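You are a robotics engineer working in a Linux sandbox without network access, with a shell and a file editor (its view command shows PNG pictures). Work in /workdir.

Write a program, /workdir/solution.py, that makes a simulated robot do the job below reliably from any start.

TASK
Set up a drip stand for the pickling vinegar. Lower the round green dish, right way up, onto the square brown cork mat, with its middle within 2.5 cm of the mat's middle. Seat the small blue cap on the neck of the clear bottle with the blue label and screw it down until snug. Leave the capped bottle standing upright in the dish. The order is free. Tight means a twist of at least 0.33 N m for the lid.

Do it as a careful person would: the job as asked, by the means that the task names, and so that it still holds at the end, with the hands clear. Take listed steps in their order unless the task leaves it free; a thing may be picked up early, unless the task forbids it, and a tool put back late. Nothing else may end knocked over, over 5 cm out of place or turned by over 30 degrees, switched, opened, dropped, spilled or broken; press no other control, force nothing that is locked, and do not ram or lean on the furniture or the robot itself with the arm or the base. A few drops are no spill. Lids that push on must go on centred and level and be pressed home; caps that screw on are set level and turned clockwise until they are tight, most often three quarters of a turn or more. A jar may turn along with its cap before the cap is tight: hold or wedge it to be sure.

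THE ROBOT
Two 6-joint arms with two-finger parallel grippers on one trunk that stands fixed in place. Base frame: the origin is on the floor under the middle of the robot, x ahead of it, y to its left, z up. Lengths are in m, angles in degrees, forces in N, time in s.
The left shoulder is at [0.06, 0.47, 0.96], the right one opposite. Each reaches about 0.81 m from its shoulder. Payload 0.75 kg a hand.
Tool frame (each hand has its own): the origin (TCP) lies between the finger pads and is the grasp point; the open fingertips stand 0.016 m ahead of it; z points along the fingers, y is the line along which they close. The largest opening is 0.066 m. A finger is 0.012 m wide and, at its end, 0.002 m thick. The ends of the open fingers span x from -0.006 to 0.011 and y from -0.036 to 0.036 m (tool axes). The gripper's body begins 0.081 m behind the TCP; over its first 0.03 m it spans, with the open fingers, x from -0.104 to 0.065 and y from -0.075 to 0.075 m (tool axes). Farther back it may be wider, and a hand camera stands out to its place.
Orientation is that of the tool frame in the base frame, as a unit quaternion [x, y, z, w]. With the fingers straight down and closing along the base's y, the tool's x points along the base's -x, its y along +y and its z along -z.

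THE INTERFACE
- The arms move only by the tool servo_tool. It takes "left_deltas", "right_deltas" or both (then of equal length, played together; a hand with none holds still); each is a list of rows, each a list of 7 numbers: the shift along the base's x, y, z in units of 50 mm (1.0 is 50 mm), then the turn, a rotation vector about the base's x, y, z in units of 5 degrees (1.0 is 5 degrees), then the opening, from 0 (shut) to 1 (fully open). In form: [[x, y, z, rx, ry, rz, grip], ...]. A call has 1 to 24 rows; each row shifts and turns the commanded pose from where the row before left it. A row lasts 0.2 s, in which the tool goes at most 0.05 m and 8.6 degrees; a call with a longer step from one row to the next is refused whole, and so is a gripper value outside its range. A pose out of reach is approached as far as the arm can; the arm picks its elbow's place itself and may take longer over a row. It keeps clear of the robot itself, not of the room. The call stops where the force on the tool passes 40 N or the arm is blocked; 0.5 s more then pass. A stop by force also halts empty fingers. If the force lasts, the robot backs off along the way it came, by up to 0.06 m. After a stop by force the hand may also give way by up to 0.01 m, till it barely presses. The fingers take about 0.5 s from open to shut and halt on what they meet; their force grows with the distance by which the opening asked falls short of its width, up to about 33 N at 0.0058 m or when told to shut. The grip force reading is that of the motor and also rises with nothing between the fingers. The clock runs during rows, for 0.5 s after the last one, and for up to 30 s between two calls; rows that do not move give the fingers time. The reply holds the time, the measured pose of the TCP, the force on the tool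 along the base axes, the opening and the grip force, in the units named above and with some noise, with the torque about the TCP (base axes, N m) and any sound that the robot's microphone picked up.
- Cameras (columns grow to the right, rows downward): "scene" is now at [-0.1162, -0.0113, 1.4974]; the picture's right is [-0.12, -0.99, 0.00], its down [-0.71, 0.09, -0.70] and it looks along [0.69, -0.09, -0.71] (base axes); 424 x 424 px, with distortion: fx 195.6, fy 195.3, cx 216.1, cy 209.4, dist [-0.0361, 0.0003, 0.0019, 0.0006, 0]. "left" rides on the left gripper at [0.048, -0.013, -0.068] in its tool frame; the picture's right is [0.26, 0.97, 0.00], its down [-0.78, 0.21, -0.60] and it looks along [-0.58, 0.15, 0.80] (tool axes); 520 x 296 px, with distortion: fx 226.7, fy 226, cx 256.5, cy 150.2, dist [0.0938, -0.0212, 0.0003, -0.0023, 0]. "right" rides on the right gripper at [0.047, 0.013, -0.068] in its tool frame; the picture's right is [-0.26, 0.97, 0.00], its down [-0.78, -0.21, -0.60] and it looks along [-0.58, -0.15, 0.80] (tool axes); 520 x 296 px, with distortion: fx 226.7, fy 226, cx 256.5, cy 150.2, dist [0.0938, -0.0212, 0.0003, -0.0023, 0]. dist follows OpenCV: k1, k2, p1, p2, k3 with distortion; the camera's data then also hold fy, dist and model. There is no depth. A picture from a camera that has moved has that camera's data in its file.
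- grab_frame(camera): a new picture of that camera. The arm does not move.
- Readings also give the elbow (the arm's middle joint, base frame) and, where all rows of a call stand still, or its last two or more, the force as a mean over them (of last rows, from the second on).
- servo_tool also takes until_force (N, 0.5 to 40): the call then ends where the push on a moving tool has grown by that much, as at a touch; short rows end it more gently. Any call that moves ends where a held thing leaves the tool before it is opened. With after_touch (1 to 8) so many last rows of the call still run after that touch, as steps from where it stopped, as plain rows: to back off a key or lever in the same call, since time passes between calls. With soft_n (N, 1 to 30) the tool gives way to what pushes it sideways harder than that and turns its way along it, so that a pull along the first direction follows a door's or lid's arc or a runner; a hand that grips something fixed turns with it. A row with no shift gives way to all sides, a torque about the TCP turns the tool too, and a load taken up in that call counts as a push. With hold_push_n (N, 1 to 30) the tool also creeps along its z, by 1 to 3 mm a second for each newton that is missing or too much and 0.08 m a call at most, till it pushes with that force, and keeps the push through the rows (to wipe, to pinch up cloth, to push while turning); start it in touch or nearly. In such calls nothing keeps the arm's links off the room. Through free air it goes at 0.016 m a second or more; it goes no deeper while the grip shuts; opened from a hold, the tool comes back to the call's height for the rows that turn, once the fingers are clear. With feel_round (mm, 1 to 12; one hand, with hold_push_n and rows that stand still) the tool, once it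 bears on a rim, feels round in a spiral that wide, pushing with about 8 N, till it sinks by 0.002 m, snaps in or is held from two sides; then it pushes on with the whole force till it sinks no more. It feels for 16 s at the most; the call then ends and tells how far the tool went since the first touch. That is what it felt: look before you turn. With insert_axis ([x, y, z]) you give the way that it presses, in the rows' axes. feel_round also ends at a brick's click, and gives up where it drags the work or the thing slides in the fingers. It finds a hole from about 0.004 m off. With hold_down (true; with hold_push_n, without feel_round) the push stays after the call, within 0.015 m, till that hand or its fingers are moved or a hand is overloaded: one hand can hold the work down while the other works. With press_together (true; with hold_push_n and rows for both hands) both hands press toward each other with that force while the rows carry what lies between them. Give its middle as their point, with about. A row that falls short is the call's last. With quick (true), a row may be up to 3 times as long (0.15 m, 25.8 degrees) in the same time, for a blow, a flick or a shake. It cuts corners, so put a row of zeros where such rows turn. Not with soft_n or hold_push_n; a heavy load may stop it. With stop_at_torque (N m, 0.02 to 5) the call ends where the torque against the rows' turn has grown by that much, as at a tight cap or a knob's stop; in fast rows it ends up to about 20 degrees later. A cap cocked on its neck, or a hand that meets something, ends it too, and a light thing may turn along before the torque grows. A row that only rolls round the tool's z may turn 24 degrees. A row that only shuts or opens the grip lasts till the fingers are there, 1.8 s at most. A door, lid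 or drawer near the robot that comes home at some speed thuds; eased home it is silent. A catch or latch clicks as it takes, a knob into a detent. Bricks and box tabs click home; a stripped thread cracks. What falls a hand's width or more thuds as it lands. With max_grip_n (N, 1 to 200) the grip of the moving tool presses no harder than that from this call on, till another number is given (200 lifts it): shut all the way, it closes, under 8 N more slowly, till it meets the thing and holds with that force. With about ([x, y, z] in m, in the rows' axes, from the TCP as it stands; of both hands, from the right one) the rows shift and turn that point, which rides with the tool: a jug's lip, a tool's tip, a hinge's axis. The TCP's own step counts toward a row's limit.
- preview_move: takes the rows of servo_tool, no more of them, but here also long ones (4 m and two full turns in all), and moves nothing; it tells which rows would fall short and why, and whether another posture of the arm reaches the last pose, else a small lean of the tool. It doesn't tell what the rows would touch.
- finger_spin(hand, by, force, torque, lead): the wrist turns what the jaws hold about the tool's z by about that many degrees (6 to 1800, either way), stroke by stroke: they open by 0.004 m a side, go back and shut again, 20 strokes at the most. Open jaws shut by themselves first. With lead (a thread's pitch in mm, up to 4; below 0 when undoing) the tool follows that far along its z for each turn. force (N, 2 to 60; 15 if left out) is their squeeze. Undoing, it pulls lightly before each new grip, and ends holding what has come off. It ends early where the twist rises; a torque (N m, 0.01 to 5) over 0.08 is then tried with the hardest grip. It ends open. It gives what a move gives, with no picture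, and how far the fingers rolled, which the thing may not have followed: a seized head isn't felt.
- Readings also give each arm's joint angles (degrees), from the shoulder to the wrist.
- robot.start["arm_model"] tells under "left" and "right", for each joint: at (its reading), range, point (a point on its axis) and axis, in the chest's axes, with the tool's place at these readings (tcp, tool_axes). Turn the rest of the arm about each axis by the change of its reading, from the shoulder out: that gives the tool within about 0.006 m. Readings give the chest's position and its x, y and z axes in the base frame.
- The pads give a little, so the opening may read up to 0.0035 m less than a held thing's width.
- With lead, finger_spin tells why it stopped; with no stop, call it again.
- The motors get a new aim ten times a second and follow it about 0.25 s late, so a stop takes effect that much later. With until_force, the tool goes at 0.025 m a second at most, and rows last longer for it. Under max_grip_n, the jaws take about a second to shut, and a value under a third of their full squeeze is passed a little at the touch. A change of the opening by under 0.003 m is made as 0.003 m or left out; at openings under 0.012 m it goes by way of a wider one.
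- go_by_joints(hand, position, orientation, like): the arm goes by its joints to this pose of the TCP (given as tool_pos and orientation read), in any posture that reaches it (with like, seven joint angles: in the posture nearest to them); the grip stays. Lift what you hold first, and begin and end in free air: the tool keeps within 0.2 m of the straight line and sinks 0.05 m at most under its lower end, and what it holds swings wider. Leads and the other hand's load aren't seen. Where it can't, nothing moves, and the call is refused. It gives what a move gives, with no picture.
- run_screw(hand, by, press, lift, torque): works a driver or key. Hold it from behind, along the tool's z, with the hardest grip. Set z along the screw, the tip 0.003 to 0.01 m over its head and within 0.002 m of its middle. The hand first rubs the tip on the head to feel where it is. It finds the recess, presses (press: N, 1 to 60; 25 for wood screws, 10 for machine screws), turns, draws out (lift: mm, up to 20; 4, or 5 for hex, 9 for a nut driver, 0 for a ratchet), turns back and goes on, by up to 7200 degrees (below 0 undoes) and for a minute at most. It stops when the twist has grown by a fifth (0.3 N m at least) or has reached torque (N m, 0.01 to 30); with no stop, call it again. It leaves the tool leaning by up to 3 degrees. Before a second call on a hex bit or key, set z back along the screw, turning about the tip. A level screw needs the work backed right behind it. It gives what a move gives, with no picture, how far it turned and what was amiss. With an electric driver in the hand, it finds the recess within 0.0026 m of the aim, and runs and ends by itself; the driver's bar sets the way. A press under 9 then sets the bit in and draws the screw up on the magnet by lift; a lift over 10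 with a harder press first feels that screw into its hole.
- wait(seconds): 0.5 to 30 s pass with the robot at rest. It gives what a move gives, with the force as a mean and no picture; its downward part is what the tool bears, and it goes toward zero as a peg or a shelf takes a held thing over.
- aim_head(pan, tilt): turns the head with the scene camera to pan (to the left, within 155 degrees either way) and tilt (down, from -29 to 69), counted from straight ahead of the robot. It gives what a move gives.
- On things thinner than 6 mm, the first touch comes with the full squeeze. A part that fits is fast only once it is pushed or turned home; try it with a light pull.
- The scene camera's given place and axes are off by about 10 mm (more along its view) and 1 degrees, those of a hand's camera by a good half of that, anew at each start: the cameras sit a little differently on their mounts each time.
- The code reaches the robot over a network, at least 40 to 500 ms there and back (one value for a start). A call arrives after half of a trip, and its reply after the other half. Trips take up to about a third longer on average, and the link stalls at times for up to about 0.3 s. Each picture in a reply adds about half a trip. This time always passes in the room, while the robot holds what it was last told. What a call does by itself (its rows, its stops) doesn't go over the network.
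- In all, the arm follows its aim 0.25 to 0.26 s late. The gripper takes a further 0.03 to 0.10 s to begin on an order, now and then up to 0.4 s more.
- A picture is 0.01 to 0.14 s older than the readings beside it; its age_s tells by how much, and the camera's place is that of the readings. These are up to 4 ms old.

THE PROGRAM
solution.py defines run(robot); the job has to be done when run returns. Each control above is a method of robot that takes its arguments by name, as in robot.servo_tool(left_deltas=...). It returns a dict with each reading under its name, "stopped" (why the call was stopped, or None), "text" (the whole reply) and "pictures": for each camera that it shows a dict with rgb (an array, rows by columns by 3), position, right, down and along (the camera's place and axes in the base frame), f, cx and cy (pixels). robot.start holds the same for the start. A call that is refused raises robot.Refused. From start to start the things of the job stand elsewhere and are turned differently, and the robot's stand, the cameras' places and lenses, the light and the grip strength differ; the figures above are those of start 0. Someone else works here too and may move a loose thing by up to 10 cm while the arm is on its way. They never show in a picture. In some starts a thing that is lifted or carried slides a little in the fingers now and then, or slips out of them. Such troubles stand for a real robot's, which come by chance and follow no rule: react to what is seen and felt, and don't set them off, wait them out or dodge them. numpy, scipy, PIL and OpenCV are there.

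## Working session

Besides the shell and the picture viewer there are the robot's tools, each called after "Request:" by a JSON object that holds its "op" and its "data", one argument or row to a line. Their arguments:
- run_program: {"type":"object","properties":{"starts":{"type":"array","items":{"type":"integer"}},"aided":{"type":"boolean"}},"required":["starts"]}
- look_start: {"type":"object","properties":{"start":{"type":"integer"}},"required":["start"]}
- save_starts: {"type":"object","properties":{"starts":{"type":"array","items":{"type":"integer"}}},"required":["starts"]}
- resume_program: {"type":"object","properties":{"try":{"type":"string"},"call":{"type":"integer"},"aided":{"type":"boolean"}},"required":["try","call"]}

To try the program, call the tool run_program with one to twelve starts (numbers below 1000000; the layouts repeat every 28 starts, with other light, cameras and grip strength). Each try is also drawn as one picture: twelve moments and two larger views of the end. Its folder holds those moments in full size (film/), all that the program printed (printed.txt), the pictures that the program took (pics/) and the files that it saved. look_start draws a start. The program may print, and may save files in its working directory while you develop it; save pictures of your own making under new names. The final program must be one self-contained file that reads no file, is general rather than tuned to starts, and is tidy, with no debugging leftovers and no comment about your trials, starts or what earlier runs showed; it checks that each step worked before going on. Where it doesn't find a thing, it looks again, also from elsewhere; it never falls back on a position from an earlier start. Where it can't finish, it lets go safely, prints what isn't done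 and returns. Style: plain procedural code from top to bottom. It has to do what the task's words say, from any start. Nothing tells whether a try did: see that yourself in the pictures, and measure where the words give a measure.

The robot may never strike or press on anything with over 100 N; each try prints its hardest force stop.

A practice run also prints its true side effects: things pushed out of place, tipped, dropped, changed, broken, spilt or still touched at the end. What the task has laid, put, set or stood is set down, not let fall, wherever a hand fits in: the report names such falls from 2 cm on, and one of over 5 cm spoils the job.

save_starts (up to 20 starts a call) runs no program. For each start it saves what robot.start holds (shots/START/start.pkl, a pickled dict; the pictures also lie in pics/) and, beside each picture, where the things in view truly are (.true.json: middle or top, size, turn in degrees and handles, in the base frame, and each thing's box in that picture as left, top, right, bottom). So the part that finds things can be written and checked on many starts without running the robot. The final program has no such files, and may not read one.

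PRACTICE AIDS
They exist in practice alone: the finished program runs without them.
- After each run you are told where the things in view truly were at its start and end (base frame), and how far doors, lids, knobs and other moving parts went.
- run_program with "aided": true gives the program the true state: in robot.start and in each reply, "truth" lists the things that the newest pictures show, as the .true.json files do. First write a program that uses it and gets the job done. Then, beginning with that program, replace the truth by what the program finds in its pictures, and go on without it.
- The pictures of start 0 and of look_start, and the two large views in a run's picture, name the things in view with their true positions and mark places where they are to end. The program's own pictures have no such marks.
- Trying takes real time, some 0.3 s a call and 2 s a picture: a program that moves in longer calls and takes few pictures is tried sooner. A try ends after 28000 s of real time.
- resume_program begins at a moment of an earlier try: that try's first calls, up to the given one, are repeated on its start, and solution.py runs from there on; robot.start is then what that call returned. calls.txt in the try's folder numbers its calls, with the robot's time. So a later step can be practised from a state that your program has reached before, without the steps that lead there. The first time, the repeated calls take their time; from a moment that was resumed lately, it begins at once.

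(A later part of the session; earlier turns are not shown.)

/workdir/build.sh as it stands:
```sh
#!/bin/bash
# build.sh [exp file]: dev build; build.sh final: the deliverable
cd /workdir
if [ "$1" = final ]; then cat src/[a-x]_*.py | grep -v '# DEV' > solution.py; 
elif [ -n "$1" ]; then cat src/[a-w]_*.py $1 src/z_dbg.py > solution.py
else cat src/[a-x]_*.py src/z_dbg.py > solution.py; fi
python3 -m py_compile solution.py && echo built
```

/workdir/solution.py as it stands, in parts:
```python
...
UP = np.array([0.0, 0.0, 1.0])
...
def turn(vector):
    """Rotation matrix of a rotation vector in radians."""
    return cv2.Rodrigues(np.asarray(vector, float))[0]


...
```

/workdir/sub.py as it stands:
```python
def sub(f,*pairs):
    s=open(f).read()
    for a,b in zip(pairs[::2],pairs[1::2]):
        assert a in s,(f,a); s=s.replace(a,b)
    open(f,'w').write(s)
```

```bash
cd /workdir && cat src/f_hands.py src/g_bottle.py
```

```text
# ---------------------------------------------------------------- going about with care

HIGH = 1.20
# How far a thing may slide down in the fingers and still be carried on; the fingers hide the held dish.
MOST_SLIDE = {"ring": 0.018, "head": 0.018, "cap": 0.003}
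# Points on the outside of a hand, in its tool frame: the gripper's body and the open fingers.
HAND_BODY = np.array([[x, y, z] for x in np.linspace(-0.104, 0.065, 9) for y in np.linspace(-0.075, 0.075, 7)
                      for z in (-0.081, -0.11, -0.14, -0.17, -0.2)])
FINGERS = np.array([[x, side * y, z] for side in (-1, 1) for x, y, z in (
    (0.0, 0.03, 0.016), (0.015, 0.04, -0.02), (-0.015, 0.04, -0.02), (0.025, 0.06, -0.055), (-0.025, 0.06, -0.055))])
# Poses from which a hand's camera overlooks the counter: x, y to the hand's own side, roll.
LOOKOUTS = ((0.30, 0.47, 45.0), (0.30, 0.25, 0.0), (0.41, 0.40, 90.0), (0.22, 0.17, -20.0))


def grasp(hand, thing, foot, least, most):
    """Shut the fingers on a thing that stands here and whose width lies between two limits."""
    set_grip(hand, 0.0)
    if not least <= width(hand) <= most:
        raise Setback(f"the {hand} hand did not get the {NAMES[thing]}")
    state["held"][hand] = {"thing": thing, "least": least, "stand": tool_pose(hand), "foot": foot, "slide": 0.0}


def release(hand, opening=OPENING):
    state["held"][hand] = None
    set_grip(hand, opening)


def watch_slide(hand):
    """Note how far the held thing has slid down in the fingers since the first look at it; too far is a setback."""
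    held = state["held"][hand]
    if held["thing"] not in MOST_SLIDE:
        return
    view = look(hand)
    view["place"], view["axes"] = held.setdefault("camera", (view["place"], view["axes"]))
    spans = np.c_[[UP * 0.024, held["stand"][1][:, 1] * 0.005], np.zeros(2)]
    pose, fit = search(held["thing"], view, held["foot"] - UP * 0.012, spans, 0.002)
    if fit < 0.45 * held.setdefault("fit", fit):
        raise Setback(f"the {NAMES[held['thing']]} is no longer to be seen in the {hand} hand")
    held["slide"] = held.setdefault("level", pose[2]) - pose[2]
    if held["slide"] > MOST_SLIDE[held["thing"]]:
        raise Setback(f"the {NAMES[held['thing']]} has slid in the {hand} hand")


def set_down(hand, place, tool, opening):
    """Lower the held thing gently till it stands, and open the fingers."""
    state["held"][hand]["stand"] = (place, tool)
    floor, heights = place[2] + state["held"][hand]["slide"], [tool_pose(hand)[0][2]]
    while heights[-1] > floor + 0.0015 and (len(heights) < 4 or heights[-3] - heights[-1] > 0.001):
        follow({hand: straight(hand, at(place, max(floor, heights[-1] - 0.01)), tool, 0.005)})
        heights.append(tool_pose(hand)[0][2])
        if state["reply"]["stopped"]:
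            break
    if heights[-1] > floor + 0.035:
        raise Setback(f"the {hand} hand is held up on its way down")
    follow({hand: [read_joints(hand)]})
    release(hand, opening)


def carry(hand, place, tool, lift, opening=OPENING):
    """Carry the held thing low to a pose of the hand, making up for any slide in the fingers, and set it down."""
    held, (start, axes) = state["held"][hand], tool_pose(hand)
    watch_slide(hand)
    top = start + UP * lift
    for spot, turned in between(start, axes, top, axes, 0.04) + between(top, axes, at(place, top[2]), tool, 0.035):
        for _ in range(4):
            move(hand, spot + UP * held["slide"], turned, 0.045)
            watch_slide(hand)
            if tool_pose(hand)[0][2] - held["slide"] > spot[2] - 0.006:
                break
    settle(hand, at(place, top[2] + held["slide"]), tool, 0.003, 3)
    set_down(hand, place, tool, opening)


def aloft(hand, place, tool, height=HIGH):
    """The pose over a place, by default higher than all things, with the hand leaning out as its reach asks."""
    place, across = at(place, height), np.cross(heading(hand, place), UP)
    for lean in np.radians(np.arange(0.0, 90.0, 5.0)):
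        axes = turn(across * lean) @ tool
        if np.linalg.norm(place - 0.2 * axes[:, 2] - SHOULDER[hand]) < 0.58:
            joints = inverse(hand, place, axes)
            if joints is not None and joints[4] < np.radians(118.0):
                return place, axes
    raise Setback(f"the {hand} hand cannot get over {np.round(place[:2], 3)}")


def staging(hand, place):
    """The pose, high and short of a place, by way of which a hand turns from pointing down to level."""
    reach = np.clip(gap(place, SHOULDER[hand]) - 0.1, 0.28, 0.48)
    return at(SHOULDER[hand] + heading(hand, place) * reach, 1.26), facing(hand, place, 45.0)


def withdraw(hand):
    """Take the empty hand up and out of the way."""
    place, tool = tool_pose(hand)
    if tool[2, 2] > -0.3:
        if place[2] < HIGH - 0.02:
            move(hand, place - heading(hand, place) * 0.04 + UP * 0.09, tool, 0.05)
        swing(hand, *staging(hand, place))
    elif place[2] < HIGH - 0.02:
        if place[2] < TOP + 0.07:
            move(hand, *aloft(hand, place, tool, TOP + 0.09), 0.05)
        move(hand, *aloft(hand, place, tool), 0.12, 0.03)
    home = at(SHOULDER[hand] + [0.24, 0.0, 0.0], HIGH + 0.02)
    swing(hand, home, facing(hand, home, 0.0))
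    if state["grip"][hand] < 1.0:
        set_grip(hand, OPENING)


def put_back(hand):
    """Set down what the hand holds where it last stood."""
    held, (here, axes) = state["held"][hand], tool_pose(hand)
    place, tool = held["stand"]
    if here[2] > place[2] + 0.1:
        move(hand, *aloft(hand, here, axes))
        swing(hand, *aloft(hand, place, tool))
        move(hand, place + UP * (0.02 + held["slide"]), tool, 0.09, 0.03)
    elif gap(here, place) > 0.01:
        move(hand, here + UP * held["slide"], axes)
        move(hand, at(place, here[2] + held["slide"]), tool)
    else:
        place, tool = at(here, place[2]), axes
    set_down(hand, place, tool, width(hand) + 0.025)


def let_go():
    """Put down what the hands hold and clear them away."""
    for hand in HANDS:
        for _ in range(3):
            try:
                if state["held"][hand]:
                    put_back(hand)
                else:
                    release(hand, width(hand) + (0.05 if tool_pose(hand)[1][2, 2] > -0.3 else 0.02))
                withdraw(hand)
                break
            except (Setback, state["robot"].Refused) as trouble:
                print(f"While letting go: {trouble}.")


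def clearance(hand, poses, bottle):
    """The least room from the hand and forearm at these poses to the bottle and the counter; -1 if out of reach."""
    room = 1.0
    for place, tool in poses:
        if inverse(hand, place, tool) is None:
            return -1.0
        body = place + HAND_BODY @ tool.T
        forearm = place - 0.2 * tool[:, 2] - np.outer(np.linspace(0.0, 0.2, 8), heading(hand, place))
        points = np.vstack([body, place + FINGERS @ tool.T] + [forearm + s for s in np.r_[np.eye(3), -np.eye(3)] * 0.035])
        height = points[:, 2] - bottle[2]
        beside = gap(points, bottle) - np.interp(height, [0.135, 0.193], [BOTTLE_RADIUS, RING_RADIUS])
        room = min(room, np.maximum(beside, height - BOTTLE_HEIGHT).min(), body[:, 2].min() - TOP - 0.01)
    return room


def find(thing):
    """Look for a thing all over the counter: with the head's camera, else with the hands' till two views agree."""
    pose, sightings = see(thing, look("scene")), []
    if pose is not None:
        return pose
    for x, y, roll in LOOKOUTS:
        for hand, side in zip(HANDS, (1.0, -1.0)):
            if not state["held"][hand]:
                place = np.array([x, side * y, HIGH + 0.01])
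                swing(hand, place, facing(hand, place, 0.0, side * roll))
                send({hand: []}, rest=2)
                pose = see(thing, look(hand))
                withdraw(hand)
                if pose is not None:
                    if any(gap(pose, other) < 0.015 for other in sightings):
                        return pose
                    sightings.append(pose)
    raise Setback(f"the {thing} is nowhere to be seen")


# ---------------------------------------------------------------- the bottle

# Grips on the bottle: height over its foot, the hand's pitch, the bottle's axis in the tool frame, widths.
NECK_GRIP = (0.200, 100.0, np.array([0.003, 0.0, 0.005]), (0.018, 0.029))
SHOULDER_GRIP = (0.163, 105.0, np.array([0.003, 0.0, 0.0]), (0.034, 0.058))
ROOM_FOR_HAND = 0.125
OVER_DISH = MAT_THICK + DISH_HEIGHT + 0.022


def bottle_pose(hand, foot, grip):
    """The hand's pose for a grip on a bottle that stands here."""
    height, pitch, offset, _ = grip
    tool = facing(hand, foot, pitch)
    return foot + UP * height - tool @ offset, tool


def take_bottle(hand, kind, foot, grip):
    """Come up to the bottle from the side, aiming anew on the way, and grip it; returns where it stands."""
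    place, tool = bottle_pose(hand, foot, grip)
    for pose in (staging(hand, foot), (at(place - heading(hand, foot) * 0.06, HIGH), tool)):
        swing(hand, *pose)
        seen = see(kind, look("scene"), foot)
        if seen is not None and gap(seen, foot) > 0.02:
            raise Setback("the bottle has been moved")
    for _ in range(3):
        move(hand, place - heading(hand, foot) * 0.06, tool, 0.06)
        settle(hand, place - heading(hand, foot) * 0.06, tool, 0.004, 2)
        seen = see(NECK[kind], look(hand), foot)
        if seen is None or gap(seen, foot) > 0.03:
            raise Setback("the bottle is not where it was")
        shift, foot = gap(seen, foot), seen
        place, tool = bottle_pose(hand, foot, grip)
        if shift < 0.012:
            break
    move(hand, place, tool)
    settle(hand, place, tool)
    seen = see(NECK[kind], look(hand), foot, 0.015)
    if seen is None or gap(seen, foot) > 0.008:
        raise Setback("the bottle is not between the fingers")
    grasp(hand, NECK[kind], seen, *grip[3])
    return seen


def carry_bottle(foot, lift):
    """Carry the bottle in the left hand so high over the counter, and stand it at a place."""
    carry("left", *bottle_pose("left", foot, NECK_GRIP), lift)
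    withdraw("left")


def choose_workplace(bottle, cap=None):
    """Where the bottle stands flat, the left hand reaches over it and the right hand reaches its side."""
    spots = np.vstack([at(bottle, TOP), GRID[::2, ::2].reshape(-1, 3)])
    left, right = gap(spots, SHOULDER["left"]), gap(spots, SHOULDER["right"])
    inland, beside_mat = spots[:, 0] - state["edge"], off_mat(spots, state["seen"]["mat"])
    usable = ((inland > BOTTLE_RADIUS) & (left < 0.422) & (left > 0.33) & (right < 0.79)
              & (beside_mat > BOTTLE_RADIUS + 0.005) & (gap(spots, state["seen"]["dish"]) > 0.11))
    if not usable.any():
        raise Setback("there is no free place that both hands reach")
    cost = (2.0 * np.maximum(left - 0.38, 0.0) + np.maximum(right - 0.74, 0.0) + 3.0 * np.maximum(right - 0.77, 0.0)
            + np.maximum(0.05 - inland, 0.0) + 4.0 * np.maximum(0.04 - inland, 0.0) + np.maximum(0.05 - beside_mat, 0.0)
            + 0.1 * gap(spots, bottle) + 0.03 * (gap(spots, bottle) > 0.0))
    if cap is not None:
        cost += 0.04 * (gap(spots, cap) < ROOM_FOR_HAND)
    return spots[usable][cost[usable].argmin()]


def bring_bottle(kind, bottle, workplace):
    """Have the bottle stand at the workplace; returns where it is seen there."""
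    if gap(bottle, workplace) > 0.0:
        take_bottle("left", kind, bottle, NECK_GRIP)
        past_dish = off_path(state["seen"]["dish"], bottle, workplace) < DISH_RADIUS + BOTTLE_RADIUS + 0.015
        carry_bottle(workplace, OVER_DISH if past_dish else 0.018)
        bottle = find(kind)
    if gap(bottle, workplace) > 0.025:
        raise Setback("the bottle does not stand where it was put")
    return bottle
```

```bash
cd /workdir && cat src/h_cap.py src/i_dish.py src/x_main.py src/z_dbg.py; cat summ.sh
```

```text
# ---------------------------------------------------------------- the cap

CAP_GRIP_HEIGHT, CAP_OPENING, CAP_WIDTHS = 0.021, 0.05, (0.026, 0.036)
# The left hand's roll at which it has most of a clockwise turn before it.
WOUND_UP = -165.0


def choose_parking(cap, bottle, workplace):
    """A place for the cap near the left shoulder, away from the bottle's way to the workplace."""
    spots = GRID[::5, ::5].reshape(-1, 3)
    reach = gap(spots, SHOULDER["left"])
    usable = ((spots[:, 0] > state["edge"] + 0.06) & (reach > 0.26) & (reach < 0.42) & (spots[:, 1] < 0.5)
              & (off_path(spots, bottle, workplace) > ROOM_FOR_HAND + 0.02)
              & (off_mat(spots, state["seen"]["mat"]) > 0.03))
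    if not usable.any():
        raise Setback("there is no free place for the cap")
    return spots[usable][gap(spots[usable], cap).argmin()]


def cap_approach(cap, bottle, leans):
    """The room beside the bottle and the tool axes of the best way down to the cap; the fingers close level."""
    place, choices = cap + UP * CAP_GRIP_HEIGHT, []
    for lean in leans:
        for angle in range(-150, 151, 15):
            tool = facing("left", cap, 0.0, angle) @ turn([0.0, np.radians(lean), 0.0])
            way = [(place, tool)] + between(place + UP * 0.04, tool, *aloft("left", place, tool), 0.05)
            room = clearance("left", way, bottle)
            choices.append((min(room, 0.025) - 2e-4 * abs(lean) - 2e-5 * abs(angle), room, tool))
    return max(choices, key=lambda choice: choice[0])[1:]


def take_cap(cap, bottle, leans):
    """Pick the cap from above with the left hand, which may lean by one of these angles; returns where it lay."""
    for _ in range(3):
        room, tool = cap_approach(cap, bottle, leans)
        if room < 0.003:
            raise Setback("the hand has no room at the cap")
        swing("left", *aloft("left", cap, tool))
        move("left", cap + UP * (CAP_GRIP_HEIGHT + 0.04), tool, 0.09, 0.03)
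        settle("left", cap + UP * (CAP_GRIP_HEIGHT + 0.04), tool, 0.002)
        seen = see("cap", look("left"), cap)
        if seen is None:
            raise Setback("the cap is not where it was")
        shift, cap = gap(seen, cap), seen
        if shift < 0.012:
            break
        move("left", *aloft("left", *tool_pose("left")), 0.12, 0.03)
    else:
        raise Setback("the cap does not stay in its place")
    set_grip("left", CAP_OPENING)
    place = cap + UP * (CAP_GRIP_HEIGHT - 0.007) - tool[:, 2] * 0.007
    settle("left", place + UP * 0.025, tool, 0.002)
    move("left", place, tool, 0.016, 0.008)
    settle("left", place, tool)
    seen = see("cap", look("left"), cap, 0.02)
    if seen is None or gap(seen, cap) > 0.005:
        raise Setback("the cap is not between the fingers")
    grasp("left", "cap", seen, *CAP_WIDTHS)
    return seen


def park_cap(cap, bottle, parking):
    cap = take_cap(cap, bottle, (0, 15, -15, 30, -30, 42, -42))
    start, tool = tool_pose("left")
    carry("left", start + parking - cap, tool, 0.016, CAP_OPENING)
    withdraw("left")


def rim_of_cap(depth):
    """The middle of the held cap's rim, which lies so deep under the TCP."""
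    place, tool = tool_pose("left")
    return place + tool[:, 2] * depth


def aim_at_neck(bottle, depth):
    """Where the held cap's rim has to go to be on the neck, from one picture that shows them both."""
    view, rim = look("left"), rim_of_cap(depth)
    sight = unit(rim - view["place"])
    side = unit(np.cross(sight, UP))
    pose, fit = search("cap", view, rim, np.c_[[side, np.cross(sight, side), sight], np.zeros(3)] * 0.01, 0.002)
    neck = see("ring", view, bottle, 0.015)
    if fit < 0.25 or neck is None:
        raise Setback("the cap is not to be seen over the neck")
    ray = pose[:3] + UP * CAP_HEIGHT / 2 - view["place"]
    cap = view["place"] + ray * (rim[2] + CAP_HEIGHT / 2 - view["place"][2]) / ray[2]
    return at(rim + neck - cap, bottle[2] + BOTTLE_HEIGHT)


def lower_cap(aim, depth):
    """Steer the held cap down on a place in short steps till it bears; returns how far below the place it is then."""
    heights = [np.inf, np.inf]
    while len(heights) < 30:
        place, tool = tool_pose("left")
        free = follow({"left": [posture("left", place + at(0.6 * (aim - rim_of_cap(depth)), -0.0015), tool)]})
        heights.append(rim_of_cap(depth)[2] - aim[2])
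        if not free or heights[-1] < 0.005 and heights[-3] - heights[-1] < 0.0007:
            break
    return -heights[-1]


def seat_cap(bottle, depth):
    """Line the held cap up with the neck by eye and lower it; if it stays on the rim, lift it and try beside that."""
    tool = facing("left", bottle, 0.0, WOUND_UP)
    swing("left", *aloft("left", bottle - heading("left", bottle) * 0.04, tool))
    watch_slide("left")
    neck = bottle + UP * BOTTLE_HEIGHT
    for attempt in range(16):
        for _ in range(3):
            over = neck + UP * (depth + 0.017) - tool[:, 0] * 0.004
            move("left", over, tool)
            settle("left", over, tool, 0.002, 3)
            seen = aim_at_neck(bottle, depth)
            shift, neck = gap(seen, neck), seen
            if shift < 0.003:
                break
        spiral = turn(UP * 2.4 * attempt) @ tool[:, 0] * 0.0007 * np.sqrt(attempt)
        if lower_cap(neck + spiral, depth) > 0.006:
            return
        move("left", tool_pose("left")[0] + UP * 0.012, tool)
    raise Setback("the cap does not go on the neck")


def twist():
    """The clockwise twist that the left hand reads."""
    return -np.dot(state["reply"]["left_moment"], read_pose("left")[1][:, 2])


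def roll(place, by):
    """Turn the left wrist clockwise while the hand is kept upright at a place."""
    goal, now = posture("left", place, facing("left", place, 0.0)), read_joints("left")
    goal[5] = now[5] - np.radians(by)
    follow({"left": np.linspace(now, goal, int(abs(by) / 5.0) + 2)[1:]}, rest=2)


def stand_over(place):
    """Have the left hand upright at a place, whatever its roll."""
    wrist = np.degrees(read_joints("left")[5] + state["offsets"]["left"][5])
    settle("left", place, facing("left", place, 0.0, -wrist))


def regrip(place, back=0.0):
    """Let the cap sit level on the neck, turn the open hand back by some degrees and take the cap anew."""
    release("left", CAP_OPENING)
    stand_over(place)
    if back:
        roll(place, -back)
        stand_over(place)
    grasp("left", "cap", place - UP * CAP_GRIP_HEIGHT, *CAP_WIDTHS)


def put_cap_on():
    """Seat the cap with the left hand while the right hand holds the bottle on the counter."""
    state["edge"] = counter_edge(look("scene"))
    find("mat")
    find("dish")
    bottle, cap = find("open bottle"), find("cap")
    workplace = choose_workplace(bottle, cap)
    if (gap(cap, workplace) < ROOM_FOR_HAND or off_path(cap, bottle, workplace) < 0.06
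            or cap_approach(cap, workplace, (0,))[0] < 0.012):
        parking = choose_parking(cap, bottle, workplace)
        park_cap(cap, bottle, parking)
        cap = parking
    bottle = bring_bottle("open bottle", bottle, workplace)
    cap = take_cap(cap, bottle, (0,))
    place, tool = tool_pose("left")
    watch_slide("left")
    move("left", place + UP * 0.04, tool)
    watch_slide("left")
    move("left", *aloft("left", place, tool), 0.12, 0.03)
    seat_cap(take_bottle("right", "open bottle", bottle, SHOULDER_GRIP), place[2] - cap[2])
    state["held"]["left"]["stand"] = tool_pose("left")


def retake_capped_bottle():
    """Take hold of the bottle with the right hand and bring the open left hand down round its cap."""
    bottle = find("capped bottle")
    bottle = bring_bottle("capped bottle", bottle, choose_workplace(bottle))
    bottle = take_bottle("right", "capped bottle", bottle, SHOULDER_GRIP)
    tool = facing("left", bottle, 0.0, WOUND_UP)
    swing("left", *aloft("left", bottle - heading("left", bottle) * 0.04, tool))
    for over in (0.035, 0.03):
        settle("left", bottle + UP * (BOTTLE_HEIGHT + over), tool, 0.002)
        bottle = see("head", look("left"), bottle, 0.02)
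        if bottle is None:
            raise Setback("the cap is not to be seen on the bottle")
    move("left", bottle + UP * (BOTTLE_HEIGHT + CAP_GRIP_HEIGHT - 0.012), tool, 0.01, 0.005)


def tighten_cap():
    """Turn the seated cap clockwise, in ever finer steps, till the twist has risen well over its running value."""
    fresh = state["held"]["right"] is not None
    if not fresh:
        retake_capped_bottle()
    place = tool_pose("left")[0]
    regrip(place)
    turned, stiff, twists, running = 0.0, 0.0, [0.0], 0.1
    while turned < 800.0:
        if np.degrees(read_joints("left")[5]) < -160.0:
            regrip(place, 220.0)
        by = 30.0 if fresh and turned < 200.0 else 6.0 if np.mean(twists[-2:]) < running + 0.13 else 2.0
        roll(at(place, min(place[2] - 0.001, tool_pose("left")[0][2])), by)
        turned += by
        twists.append(twist())
        if by == 30.0:
            running = np.clip(np.median(twists[1:]), 0.03, 0.12)
        rise = np.mean(twists[-3:]) - running
        stiff = stiff + by if rise > 0.33 else 0.0
        tnote(turned, rise)  # DEV
        if rise > 0.47 or stiff > 20.0:
            for hand in HANDS:
                release(hand)
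                withdraw(hand)
            return
    raise Setback("the cap does not get tight")


# ---------------------------------------------------------------- the dish

WALL_PITCH, DISH_OPENING = 8.0, 0.032


def dish_pose(foot):
    """The right hand's pose astride the near wall of a dish that stands here."""
    place = foot - heading("right", foot) * (DISH_RADIUS - 0.003) + UP * (DISH_HEIGHT - 0.009)
    for pitch in np.arange(WALL_PITCH, 40.0, 2.0):
        tool = facing("right", foot, pitch, -90.0)
        if np.linalg.norm(place + UP * 0.02 - 0.2 * tool[:, 2] - SHOULDER["right"]) < 0.59:
            break
    return place, tool


def take_dish(dish):
    """Come down over the dish, aiming anew on the way, and pinch its wall with the right hand."""
    for _ in range(3):
        place, tool = dish_pose(dish)
        swing("right", *aloft("right", place, tool))
        move("right", place - tool[:, 2] * 0.07, tool, 0.09, 0.03)
        settle("right", place - tool[:, 2] * 0.07, tool, 0.004, 2)
        seen = see("dish", look("right"), dish)
        if seen is None:
            raise Setback("the dish is not where it was")
        shift, dish = gap(seen, dish), seen
        if shift < 0.015:
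            break
    else:
        raise Setback("the dish does not stay in its place")
    place, tool = dish_pose(dish)
    set_grip("right", DISH_OPENING)
    settle("right", place - tool[:, 2] * 0.04, tool, 0.003)
    move("right", place, tool, 0.02, 0.01)
    settle("right", place, tool, 0.002)
    grasp("right", "dish", dish, 0.001, 0.012)


def carry_dish(mat):
    """Carry the held dish low to the middle of the mat and lower it there."""
    place, tool = dish_pose(at(mat, TOP + MAT_THICK))
    carry("right", place, tool, 0.025, DISH_OPENING)
    move("right", place - tool[:, 2] * 0.045 - heading("right", place) * 0.005, tool)
    withdraw("right")


def place_dish(within=0.012):
    """Have the dish on the middle of the mat; returns where it is seen there."""
    for _ in range(4):
        mat, dish = find("mat"), find("dish")
        if gap(dish, mat) < within:
            return dish
        bottle = find("capped bottle")
        if off_path(bottle, dish, mat) < DISH_RADIUS + BOTTLE_RADIUS + 0.015:
            bring_bottle("capped bottle", bottle, choose_workplace(bottle))
        take_dish(dish)
        carry_dish(find("mat"))
    raise Setback("the dish does not come to the middle of the mat")


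def stand_bottle():
    """Have the capped bottle stand on the dish's floor, with the dish still on the middle of the mat."""
    for _ in range(4):
        dish, bottle = place_dish(0.019), find("capped bottle")
        if gap(bottle, dish) < 0.035:
            return
        take_bottle("left", "capped bottle", bottle, NECK_GRIP)
        if gap(find("dish"), dish) > 0.01:
            raise Setback("the dish has been moved")
        carry_bottle(dish + UP * DISH_FLOOR, OVER_DISH)
    raise Setback("the bottle does not come to stand in the dish")


# ---------------------------------------------------------------- the job

def run(robot):
    begin(robot)
    steps = [(calibrate, "the cameras are not calibrated"),
             (put_cap_on, "the cap is not on the bottle"),
             (tighten_cap, "the cap is not screwed tight"),
             (place_dish, "the dish is not on the middle of the mat"),
             (stand_bottle, "the bottle does not stand in the dish on the mat")]
    for done, (step, _) in enumerate(steps):
        for _ in range(TRIES):
            try:
                step()
                break
            except (Setback, robot.Refused) as trouble:
                print(f"Setback: {trouble}.")
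                let_go()
        else:
            print("Not done: " + "; ".join(undone for _, undone in steps[done:]) + ".")
            return
    print("Done: the capped bottle stands in the dish on the mat.")


# ---- development wrapper
import pickle, traceback
LOG = []
class Spy:
    def __init__(self, robot):
        self.robot = robot; self.start = robot.start; self.Refused = robot.Refused
        LOG.append(('start', {}, robot.start))
    def __getattr__(self, name):
        def f(**kw):
            r = getattr(self.robot, name)(**kw); LOG.append((name, kw, r)); return r
        return f
def odd(r):
    return [l for l in r['text'].split('\n') if not l.startswith(('left_', 'right_', 't:', 'chest', 'head', 'left joints', 'right joints'))]
_out = []
def note(*a):
    _out.append(f"[{len(LOG)-1}] " + ' '.join(str(np.round(x, 4)) if isinstance(x, (np.ndarray, float)) else str(x) for x in a))
def truth(name, fresh=True):
    r = call('grab_frame', camera='scene') if fresh else LOG[-1][2]
    for o in r.get('truth', []):
        if o['name'] == name and 'centre' in o and not (name == 'lid' and max(o.get('size', [0])) > 0.05):
            return o
_run = run
def run(robot):
    np.set_printoptions(suppress=True, linewidth=200)
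    try:
        _run(Spy(robot))
    except Exception:
        note(traceback.format_exc()); print(traceback.format_exc())
    finally:
        open('notes.txt', 'w').write('\n'.join(_out) + '\n')
        pickle.dump(LOG, open('log.pkl', 'wb'))
        pickle.dump({k: v for k, v in state.items() if k != 'robot'}, open('state.pkl', 'wb'))
VERBOSE = False

NAME={'cap':'lid','dish':'nut dish','mat':'cork trivet','open bottle':'condiment bottle','capped bottle':'condiment bottle','head':'condiment bottle','ring':'condiment bottle'}
def _last(name):
    for o in LOG[-1][2].get('truth') or []:
        if o['name'] == name and 'centre' in o and not (name == 'lid' and max(o.get('size', [0])) > 0.05): return o
_see = see
def see(thing, view, *a, **k):
    p = _see(thing, view, *a, **k); o = _last(NAME[thing])
    note('see', thing, view['camera'], None if p is None else p[:3], 'fit %.2f' % state['fit'],
         *(('err', np.round((p[:2] - o['centre'][:2]) * 1000, 1), 'tilt', o['tilt'], 'foot', o['foot_top_z'][0]) if o and p is not None else ('true', o['centre']) if o else ()))
    return p
_search = search
def search(*a, **k):
    r = _search(*a, **k); state['fit'] = r[1]; return r
_aan = aim_at_neck
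def aim_at_neck(bottle, depth):
    n = _aan(bottle, depth); c = _last('lid'); b = _last('condiment bottle'); state['aim'] = n
    note('miss', np.round((n - rim_of_cap(depth)) * 1000, 1), 'depth %.1f' % (depth * 1000), *(('true', np.round((np.array(b['centre']) - c['centre'])[:2] * 1000), c['centre'][2], c['tilt']) if c and b else ()))
    return n
_lc = lower_cap
def lower_cap(aim, depth):
    d = _lc(aim, depth); w = heading('left', aim); A = np.array([w, np.cross(UP, w)])
    note('PECK r %.3f' % gap(aim, SHOULDER['left']), 'off', np.round(A @ (aim - state['aim']) * 1000, 1), 'at', np.round(A @ (rim_of_cap(depth) - state['aim']) * 1000, 1), 'sank %.1f' % (d * 1000), state['reply']['left_ft_force'])
    return d
_cw = choose_workplace
def choose_workplace(*a):
    w = _cw(*a); note('PLAN edge', state['edge'], 'W', w, gap(w, SHOULDER['left']), gap(w, SHOULDER['right'])); return w
def _traced(name):
    f = globals()[name]
    def g(*a, **k):
        note('>', name, *[x for x in a if isinstance(x, str)])
        try: r = f(*a, **k)
        except Setback as e: note('!! SETBACK in', name, e); raise
        if name in ('grasp',): note('   width', width(a[0]), state['reply'][a[0] + '_grasp_force'])
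        return r
    globals()[name] = g
for _n in 'calibrate take_bottle carry_bottle take_cap park_cap seat_cap tighten_cap regrip take_dish carry_dish stand_bottle let_go put_cap_on retake_capped_bottle grasp set_down'.split(): _traced(_n)
_call = call
def call(control, **arguments):
    r = _call(control, **arguments)
    if r.get('stopped') or (control != 'grab_frame' and any(w in r['text'] for w in ('out of reach', 'sound', 'short'))): note('   STOP', (r['stopped'] or '')[:110], ' '.join(odd(r))[:160])
    return r

def tnote(turned, rise):
    if turned < 200 and turned > 0: return
    extra = ()
    if state['robot'].start.get('truth'):
        call('grab_frame', camera='left'); c = _last('lid'); b = _last('condiment bottle')
        if c and b: extra = ('rel', (b['yaw'] - c['yaw']) % 360, 'byaw', b['yaw'], 'tilt', b['tilt'], c['tilt'], 'z', c['centre'][2], b['centre'][2])
    note('turn', turned, 'tw %.2f rise %.2f' % (twist(), rise), 'z %.4f' % tool_pose('left')[0][2], width('left'), width('right'), *extra)

_ws = watch_slide
def watch_slide(hand):
    h = state['held'][hand]
    try: _ws(hand)
    finally:
        o = _last(NAME[h['thing']])
        if h['thing'] != 'dish': note('   slide', h['thing'], '%.1f fit %.2f' % (h['slide'] * 1000, state['fit']), 'rise %.0f' % ((tool_pose(hand)[0][2] - h['stand'][0][2]) * 1000), *(('true', round((o['centre'][2]) * 1000), o['tilt']) if o else ()))
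#!/bin/bash
# summ.sh run-number: what went amiss, and the last turn line
for d in runs/$1_start*; do echo "== $d"; grep -E 'SETBACK|STOP|None|Trace|Error|PECK' $d/notes.txt | grep -v 'it sank' | cut -c1-150 | awk '!s[$1]++' | head -${2:-12}; grep 'turn ' $d/notes.txt | sed -n '$p' | cut -c1-130; done
for d in runs/$1_start*; do grep ' slide ' $d/notes.txt | awk '{if($4>m||m=="")m=$4; if($4<n||n=="")n=$4; if($6<f||f=="")f=$6} END{printf "slide %s..%s fit>=%s; ", n,m,f}'; done; echo
```

```bash
cd /workdir && python3 - <<'E'
from sub import sub
sub('src/h_cap.py', 'turn(UP * 2.4 * attempt)', 'turn(UP * -2.4 * attempt)')
sub('src/f_hands.py', 'held["slide"] = held.setdefault("level", pose[2]) - pose[2]', 'held["slide"] = max(held.setdefault("level", pose[2]) - pose[2], 0.0)')
E
./build.sh; grep -n "2.4 \* attempt\|\"level\"" solution.py
```

```text
built
662:    held["slide"] = max(held.setdefault("level", pose[2]) - pose[2], 0.0)
991:        spiral = turn(UP * -2.4 * attempt) @ tool[:, 0] * 0.0007 * np.sqrt(attempt)
```

Request:
{"op": "run_program", "data": {
  "starts": [108,109,110,111,112,113]
}}

```text
start 108: the program ran to its end; ended at 519 s after 376 calls; force stops 0; side effects: none; picture: runs/029_start108/film.png
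truly, at the start (base frame, m): nut dish middle [0.441, -0.243, 0.93], turned -93.0 degrees; cork trivet middle [0.35, 0.009, 0.913], turned 5.0 degrees; condiment bottle middle [0.448, 0.268, 1.026], turned -55.0 degrees; nut dish top [0.441, -0.243, 0.914], turned -93.0 degrees; apple ring middle [0.31, -0.58, 0.913], turned -90.0 degrees; apple ring middle [0.385, -0.58, 0.913], turned -90.0 degrees; popping corn cup middle [0.34, 0.65, 0.94], turned -90.0 degrees; apple ring middle [0.46, -0.58, 0.913], turned -90.0 degrees; lid middle [0.37, 0.27, 0.919], turned -90.0 degrees; lid middle [0.63, -0.456, 0.999], turned -90.0 degrees; popper switch middle [0.463, 0.73, 0.954], turned to 0.0 degrees (shut 0.0, open 60.0); popper hood middle [0.548, 0.769, 1.169], turned to -0.0 degrees (shut 0.0, open 100.0); screw-top jelly jar middle [0.63, -0.456, 0.956], turned -90.0 degrees; hot air popcorn popper middle [0.549, 0.73, 1.02], turned -90.0 degrees; pint canning jar middle [0.6, -0.226, 0.971], turned -90.0 degrees; jar cabinet right drawer middle [0.462, 0.424, 0.755], slid to 0.0 (shut 0.0, open 0.368)
truly, at the end (base frame, m): nut dish middle [0.353, 0.006, 0.936], turned -67.0 degrees; cork trivet middle [0.35, 0.009, 0.913], turned 5.0 degrees; condiment bottle middle [0.348, 0.003, 1.036], turned -90.0 degrees; apple ring middle [0.31, -0.58, 0.913], turned -90.0 degrees; popping corn cup middle [0.34, 0.65, 0.94], turned -90.0 degrees; apple ring middle [0.385, -0.58, 0.913], turned -90.0 degrees; apple ring middle [0.46, -0.58, 0.913], turned -90.0 degrees; popper hood middle [0.548, 0.769, 1.169], turned to -0.0 degrees (shut 0.0, open 100.0); lid middle [0.63, -0.456, 0.999], turned -90.0 degrees; popper switch middle [0.463, 0.73, 0.954], turned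 to 0.0 degrees (shut 0.0, open 60.0); screw-top jelly jar middle [0.63, -0.456, 0.956], turned -90.0 degrees; hot air popcorn popper middle [0.549, 0.73, 1.02], turned -90.0 degrees
truly, parts that move: popper switch turns from 0 (shut) to 60 (open) degrees: 0 at the start, 0 to 0 on the way, 0 at the end; popper hood turns from 0 (shut) to 100 (open) degrees: -0 at the start, -0 to -0 on the way, -0 at the end; jar cabinet right drawer slides from 0 (shut) to 368 (open) mm: 0 at the start, 0 to 0 on the way, 0 at the end; window cabinet right drawer slides from 0 (shut) to 368 (open) mm: 0 at the start, 0 to 0 on the way, 0 at the end; blind slat turns from 0 (shut) to 72 (open) degrees: 0 at the start, 0 to 0 on the way, 0 at the end; blind slat turns from 0 (shut) to 72 (open) degrees: 0 at the start, 0 to 0 on the way, 0 at the end; blind slat turns from 0 (shut) to 72 (open) degrees: 0 at the start, 0 to 0 on the way, 0 at the end; blind slat turns from 0 (shut) to 72 (open) degrees: 0 at the start, 0 to 0 on the way, 0 at the end
Setback: the dish slipped out of the right hand.
Done: the capped bottle stands in the dish on the mat.

start 109: the program ran to its end; ended at 838 s after 528 calls; force stops 0; side effects: none; picture: runs/029_start109/film.png
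truly, at the start (base frame, m): nut dish middle [0.328, -0.313, 0.93], turned -127.0 degrees; cork trivet middle [0.357, -0.02, 0.913], turned -90.0 degrees; condiment bottle middle [0.386, 0.147, 1.026], turned -68.0 degrees; nut dish top [0.328, -0.313, 0.914], turned -127.0 degrees; apple ring middle [0.31, -0.58, 0.913], turned -90.0 degrees; apple ring middle [0.385, -0.58, 0.913], turned -90.0 degrees; popping corn cup middle [0.34, 0.65, 0.94], turned -90.0 degrees; apple ring middle [0.46, -0.58, 0.913], turned -90.0 degrees; lid middle [0.37, 0.27, 0.919], turned -90.0 degrees; lid middle [0.587, -0.5, 0.999], turned -90.0 degrees; screw-top jelly jar middle [0.587, -0.5, 0.956], turned -90.0 degrees; popper switch middle [0.463, 0.73, 0.954], turned to 0.0 degrees (shut 0.0, open 60.0); pint canning jar middle [0.557, -0.27, 0.971], turned -90.0 degrees; popper hood middle [0.548, 0.769, 1.169], turned to -0.0 degrees (shut 0.0, open 100.0); hot air popcorn popper middle [0.549, 0.73, 1.02], turned -90.0 degrees; jar cabinet right drawer middle [0.462, 0.424, 0.755], slid to 0.0 (shut 0.0, open 0.368)
truly, at the end (base frame, m): nut dish middle [0.363, -0.026, 0.936], turned -105.0 degrees; cork trivet middle [0.357, -0.02, 0.913], turned -90.0 degrees; condiment bottle middle [0.366, -0.027, 1.036], turned -83.0 degrees; nut dish top [0.363, -0.026, 0.92], turned -105.0 degrees; apple ring middle [0.31, -0.58, 0.913], turned -90.0 degrees; apple ring middle [0.385, -0.58, 0.913], turned -90.0 degrees; popping corn cup middle [0.34, 0.65, 0.94], turned -90.0 degrees; lid middle [0.587, -0.5, 0.999], turned -90.0 degrees; apple ring middle [0.46, -0.58, 0.913], turned -90.0 degrees; screw-top jelly jar middle [0.587, -0.5, 0.956], turned -90.0 degrees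; popper switch middle [0.463, 0.73, 0.954], turned to 0.0 degrees (shut 0.0, open 60.0); pint canning jar middle [0.557, -0.27, 0.971], turned -90.0 degrees; hot air popcorn popper middle [0.549, 0.73, 1.02], turned -90.0 degrees; lid middle [0.366, -0.027, 1.147], turned 69.0 degrees
truly, parts that move: popper switch turns from 0 (shut) to 60 (open) degrees: 0 at the start, 0 to 0 on the way, 0 at the end; popper hood turns from 0 (shut) to 100 (open) degrees: -0 at the start, -0 to -0 on the way, -0 at the end; jar cabinet right drawer slides from 0 (shut) to 368 (open) mm: 0 at the start, 0 to 0 on the way, 0 at the end; blind slat turns from 0 (shut) to 72 (open) degrees: 0 at the start, 0 to 0 on the way, 0 at the end; blind slat turns from 0 (shut) to 72 (open) degrees: 0 at the start, 0 to 0 on the way, 0 at the end; blind slat turns from 0 (shut) to 72 (open) degrees: 0 at the start, 0 to 0 on the way, 0 at the end; blind slat turns from 0 (shut) to 72 (open) degrees: 0 at the start, 0 to 0 on the way, 0 at the end; blind slat turns from 0 (shut) to 72 (open) degrees: 0 at the start, 0 to 0 on the way, 0 at the end
Setback: the capped bottle is nowhere to be seen.
Setback: the capped bottle is nowhere to be seen.
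Setback: the capped bottle is nowhere to be seen.
Setback: the capped bottle is nowhere to be seen.
Setback: the capped bottle is nowhere to be seen.
Setback: the capped bottle is nowhere to be seen.
Not done: the bottle does not stand in the dish on the mat.

start 110: the program ran to its end; ended at 469 s after 339 calls; force stops 0; side effects: none; picture: runs/029_start110/film.png
truly, at the start (base frame, m): nut dish middle [0.5, -0.266, 0.93], turned 37.0 degrees; cork trivet middle [0.435, -0.06, 0.913], turned -80.0 degrees; condiment bottle middle [0.451, 0.144, 1.026], turned 167.0 degrees; nut dish top [0.5, -0.266, 0.914], turned 37.0 degrees; popping corn cup middle [0.39, 0.6, 0.94], turned -90.0 degrees; apple ring middle [0.36, -0.63, 0.913], turned -90.0 degrees; apple ring middle [0.435, -0.63, 0.913], turned -90.0 degrees; apple ring middle [0.51, -0.63, 0.913], turned -90.0 degrees; popper switch middle [0.513, 0.68, 0.954], turned to 0.0 degrees (shut 0.0, open 60.0); lid middle [0.42, 0.22, 0.919], turned -90.0 degrees; popper hood middle [0.598, 0.719, 1.169], turned to -0.0 degrees (shut 0.0, open 100.0); hot air popcorn popper middle [0.599, 0.68, 1.02], turned -90.0 degrees
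truly, at the end (base frame, m): nut dish middle [0.431, -0.059, 0.936], turned 66.0 degrees; cork trivet middle [0.435, -0.06, 0.913], turned -80.0 degrees; condiment bottle middle [0.432, -0.06, 1.036], turned 152.0 degrees; nut dish top [0.431, -0.059, 0.92], turned 66.0 degrees; popping corn cup middle [0.39, 0.6, 0.94], turned -90.0 degrees; apple ring middle [0.36, -0.63, 0.913], turned -90.0 degrees; apple ring middle [0.435, -0.63, 0.913], turned -90.0 degrees; popper hood middle [0.598, 0.719, 1.169], turned to -0.0 degrees (shut 0.0, open 100.0); popper switch middle [0.513, 0.68, 0.954], turned to 0.0 degrees (shut 0.0, open 60.0); apple ring middle [0.51, -0.63, 0.913], turned -90.0 degrees; lid middle [0.432, -0.06, 1.148], turned 125.0 degrees; hot air popcorn popper middle [0.599, 0.68, 1.02], turned -90.0 degrees
truly, parts that move: popper switch turns from 0 (shut) to 60 (open) degrees: 0 at the start, 0 to 0 on the way, 0 at the end; popper hood turns from 0 (shut) to 100 (open) degrees: -0 at the start, -0 to -0 on the way, -0 at the end; jar cabinet right drawer slides from 0 (shut) to 368 (open) mm: 0 at the start, 0 to 0 on the way, 0 at the end; window cabinet right drawer slides from 0 (shut) to 368 (open) mm: 0 at the start, 0 to 0 on the way, 0 at the end; window cabinet left drawer slides from 0 (shut) to 368 (open) mm: 0 at the start, 0 to 0 on the way, 0 at the end; blind slat turns from 0 (shut) to 72 (open) degrees: 0 at the start, 0 to 0 on the way, 0 at the end; blind slat turns from 0 (shut) to 72 (open) degrees: 0 at the start, 0 to 0 on the way, 0 at the end; blind slat turns from 0 (shut) to 72 (open) degrees: 0 at the start, 0 to 0 on the way, 0 at the end
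Done: the capped bottle stands in the dish on the mat.

start 111: the program ran to its end; ended at 350 s after 293 calls; force stops 0; side effects: none; picture: runs/029_start111/film.png
truly, at the start (base frame, m): nut dish middle [0.418, -0.322, 0.93], turned -166.0 degrees; cork trivet middle [0.392, -0.091, 0.913], turned 81.0 degrees; condiment bottle middle [0.524, 0.189, 1.026], turned -1.0 degrees; nut dish top [0.418, -0.322, 0.914], turned -166.0 degrees; apple ring middle [0.31, -0.58, 0.913], turned -90.0 degrees; apple ring middle [0.385, -0.58, 0.913], turned -90.0 degrees; popping corn cup middle [0.34, 0.65, 0.94], turned -90.0 degrees; apple ring middle [0.46, -0.58, 0.913], turned -90.0 degrees; lid middle [0.37, 0.27, 0.919], turned -90.0 degrees; popper switch middle [0.463, 0.73, 0.954], turned to 0.0 degrees (shut 0.0, open 60.0); lid middle [0.665, -0.5, 0.999], turned -90.0 degrees; hot air popcorn popper middle [0.549, 0.73, 1.02], turned -90.0 degrees; screw-top jelly jar middle [0.665, -0.5, 0.956], turned -90.0 degrees; pint canning jar middle [0.635, -0.27, 0.971], turned -90.0 degrees; jar cabinet right drawer middle [0.462, 0.424, 0.755], slid to 0.0 (shut 0.0, open 0.368); window cabinet right drawer middle [0.463, -0.534, 0.756], slid to 0.0 (shut 0.0, open 0.368)
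truly, at the end (base frame, m): nut dish middle [0.395, -0.095, 0.936], turned -149.0 degrees; cork trivet middle [0.392, -0.091, 0.913], turned 81.0 degrees; condiment bottle middle [0.39, -0.089, 1.036], turned -29.0 degrees; apple ring middle [0.31, -0.58, 0.913], turned -90.0 degrees; popping corn cup middle [0.34, 0.65, 0.94], turned -90.0 degrees; apple ring middle [0.385, -0.58, 0.913], turned -90.0 degrees; apple ring middle [0.46, -0.58, 0.913], turned -90.0 degrees; lid middle [0.39, -0.089, 1.147], turned 53.0 degrees; popper switch middle [0.463, 0.73, 0.954], turned to 0.0 degrees (shut 0.0, open 60.0); lid middle [0.665, -0.5, 0.999], turned -90.0 degrees; hot air popcorn popper middle [0.549, 0.73, 1.02], turned -90.0 degrees
truly, parts that move: popper switch turns from 0 (shut) to 60 (open) degrees: 0 at the start, 0 to 0 on the way, 0 at the end; jar cabinet right drawer slides from 0 (shut) to 368 (open) mm: 0 at the start, 0 to 0 on the way, 0 at the end; window cabinet right drawer slides from 0 (shut) to 368 (open) mm: 0 at the start, 0 to 0 on the way, 0 at the end; popper hood turns from 0 (shut) to 100 (open) degrees: -0 at the start, -0 to -0 on the way, -0 at the end; blind slat turns from 0 (shut) to 72 (open) degrees: 0 at the start, 0 to 0 on the way, 0 at the end; blind slat turns from 0 (shut) to 72 (open) degrees: 0 at the start, 0 to 0 on the way, 0 at the end; blind slat turns from 0 (shut) to 72 (open) degrees: 0 at the start, 0 to 0 on the way, 0 at the end; blind slat turns from 0 (shut) to 72 (open) degrees: 0 at the start, 0 to 0 on the way, 0 at the end
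Done: the capped bottle stands in the dish on the mat.

start 112: the program ran to its end; ended at 482 s after 395 calls; force stops 0; side effects: none; picture: runs/029_start112/film.png
truly, at the start (base frame, m): nut dish middle [0.483, -0.318, 0.93], turned -47.0 degrees; cork trivet middle [0.432, 0.001, 0.913], turned 5.0 degrees; condiment bottle middle [0.477, 0.176, 1.026], turned -175.0 degrees; nut dish top [0.483, -0.318, 0.914], turned -47.0 degrees; apple ring middle [0.41, -0.58, 0.913], turned -90.0 degrees; popping corn cup middle [0.44, 0.65, 0.94], turned -90.0 degrees; apple ring middle [0.485, -0.58, 0.913], turned -90.0 degrees; lid middle [0.47, 0.27, 0.919], turned -90.0 degrees; apple ring middle [0.56, -0.58, 0.913], turned -90.0 degrees; lid middle [0.675, -0.5, 0.999], turned -90.0 degrees; screw-top jelly jar middle [0.675, -0.5, 0.956], turned -90.0 degrees; pint canning jar middle [0.645, -0.27, 0.971], turned -90.0 degrees
truly, at the end (base frame, m): nut dish middle [0.432, 0.001, 0.936], turned -15.0 degrees; cork trivet middle [0.433, 0.002, 0.913], turned 5.0 degrees; condiment bottle middle [0.432, -0.001, 1.036], turned 168.0 degrees; nut dish top [0.432, 0.001, 0.92], turned -15.0 degrees; apple ring middle [0.41, -0.58, 0.913], turned -90.0 degrees; popping corn cup middle [0.44, 0.65, 0.94], turned -90.0 degrees; apple ring middle [0.485, -0.58, 0.913], turned -90.0 degrees; apple ring middle [0.56, -0.58, 0.913], turned -90.0 degrees; lid middle [0.675, -0.5, 0.999], turned -90.0 degrees
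truly, parts that move: jar cabinet right drawer slides from 0 (shut) to 368 (open) mm: 0 at the start, 0 to 0 on the way, 0 at the end; window cabinet right drawer slides from 0 (shut) to 368 (open) mm: 0 at the start, 0 to 0 on the way, 0 at the end; popper hood turns from 0 (shut) to 100 (open) degrees: -0 at the start, -0 to -0 on the way, -0 at the end; popper switch turns from 0 (shut) to 60 (open) degrees: 0 at the start, 0 to 0 on the way, 0 at the end; window cabinet left drawer slides from 0 (shut) to 368 (open) mm: 0 at the start, 0 to 0 on the way, 0 at the end
Setback: the bottle has slid in the left hand.
Setback: the bottle has slid in the left hand.
Done: the capped bottle stands in the dish on the mat.

start 113: the program ran to its end; ended at 425 s after 289 calls; force stops 0; side effects: none; picture: runs/029_start113/film.png
truly, at the start (base frame, m): nut dish middle [0.382, -0.25, 0.93], turned -105.0 degrees; cork trivet middle [0.365, -0.006, 0.913], turned -78.0 degrees; condiment bottle middle [0.488, 0.182, 1.026], turned 120.0 degrees; nut dish top [0.382, -0.25, 0.914], turned -105.0 degrees; apple ring middle [0.31, -0.58, 0.913], turned -90.0 degrees; apple ring middle [0.385, -0.58, 0.913], turned -90.0 degrees; popping corn cup middle [0.34, 0.65, 0.94], turned -90.0 degrees; apple ring middle [0.46, -0.58, 0.913], turned -90.0 degrees; lid middle [0.37, 0.27, 0.919], turned -90.0 degrees; lid middle [0.63, -0.465, 0.999], turned -90.0 degrees; popper switch middle [0.463, 0.73, 0.954], turned to 0.0 degrees (shut 0.0, open 60.0); popper hood middle [0.548, 0.769, 1.169], turned to -0.0 degrees (shut 0.0, open 100.0); screw-top jelly jar middle [0.63, -0.465, 0.956], turned -90.0 degrees; hot air popcorn popper middle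 [0.549, 0.73, 1.02], turned -90.0 degrees; pint canning jar middle [0.6, -0.235, 0.971], turned -90.0 degrees; jar cabinet right drawer middle [0.462, 0.424, 0.755], slid to 0.0 (shut 0.0, open 0.368)
truly, at the end (base frame, m): nut dish middle [0.361, -0.002, 0.936], turned -69.0 degrees; cork trivet middle [0.365, -0.005, 0.913], turned -78.0 degrees; condiment bottle middle [0.363, -0.006, 1.036], turned 101.0 degrees; nut dish top [0.361, -0.002, 0.92], turned -69.0 degrees; apple ring middle [0.31, -0.58, 0.913], turned -90.0 degrees; popping corn cup middle [0.34, 0.65, 0.94], turned -90.0 degrees; apple ring middle [0.385, -0.58, 0.913], turned -90.0 degrees; apple ring middle [0.46, -0.58, 0.913], turned -90.0 degrees; popper hood middle [0.548, 0.769, 1.169], turned to -0.0 degrees (shut 0.0, open 100.0); lid middle [0.63, -0.465, 0.999], turned -90.0 degrees; popper switch middle [0.463, 0.73, 0.954], turned to 0.0 degrees (shut 0.0, open 60.0); hot air popcorn popper middle [0.549, 0.73, 1.02], turned -90.0 degrees; screw-top jelly jar middle [0.63, -0.465, 0.956], turned -90.0 degrees
truly, parts that move: popper switch turns from 0 (shut) to 60 (open) degrees: 0 at the start, 0 to 0 on the way, 0 at the end; popper hood turns from 0 (shut) to 100 (open) degrees: -0 at the start, -0 to -0 on the way, -0 at the end; jar cabinet right drawer slides from 0 (shut) to 368 (open) mm: 0 at the start, 0 to 0 on the way, 0 at the end; blind slat turns from 0 (shut) to 72 (open) degrees: 0 at the start, 0 to 0 on the way, 0 at the end; blind slat turns from 0 (shut) to 72 (open) degrees: 0 at the start, 0 to 0 on the way, 0 at the end; blind slat turns from 0 (shut) to 72 (open) degrees: 0 at the start, 0 to 0 on the way, 0 at the end; blind slat turns from 0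 (shut) to 72 (open) degrees: 0 at the start, 0 to 0 on the way, 0 at the end; blind slat turns from 0 (shut) to 72 (open) degrees: 0 at the start, 0 to 0 on the way, 0 at the end
Done: the capped bottle stands in the dish on the mat.
```

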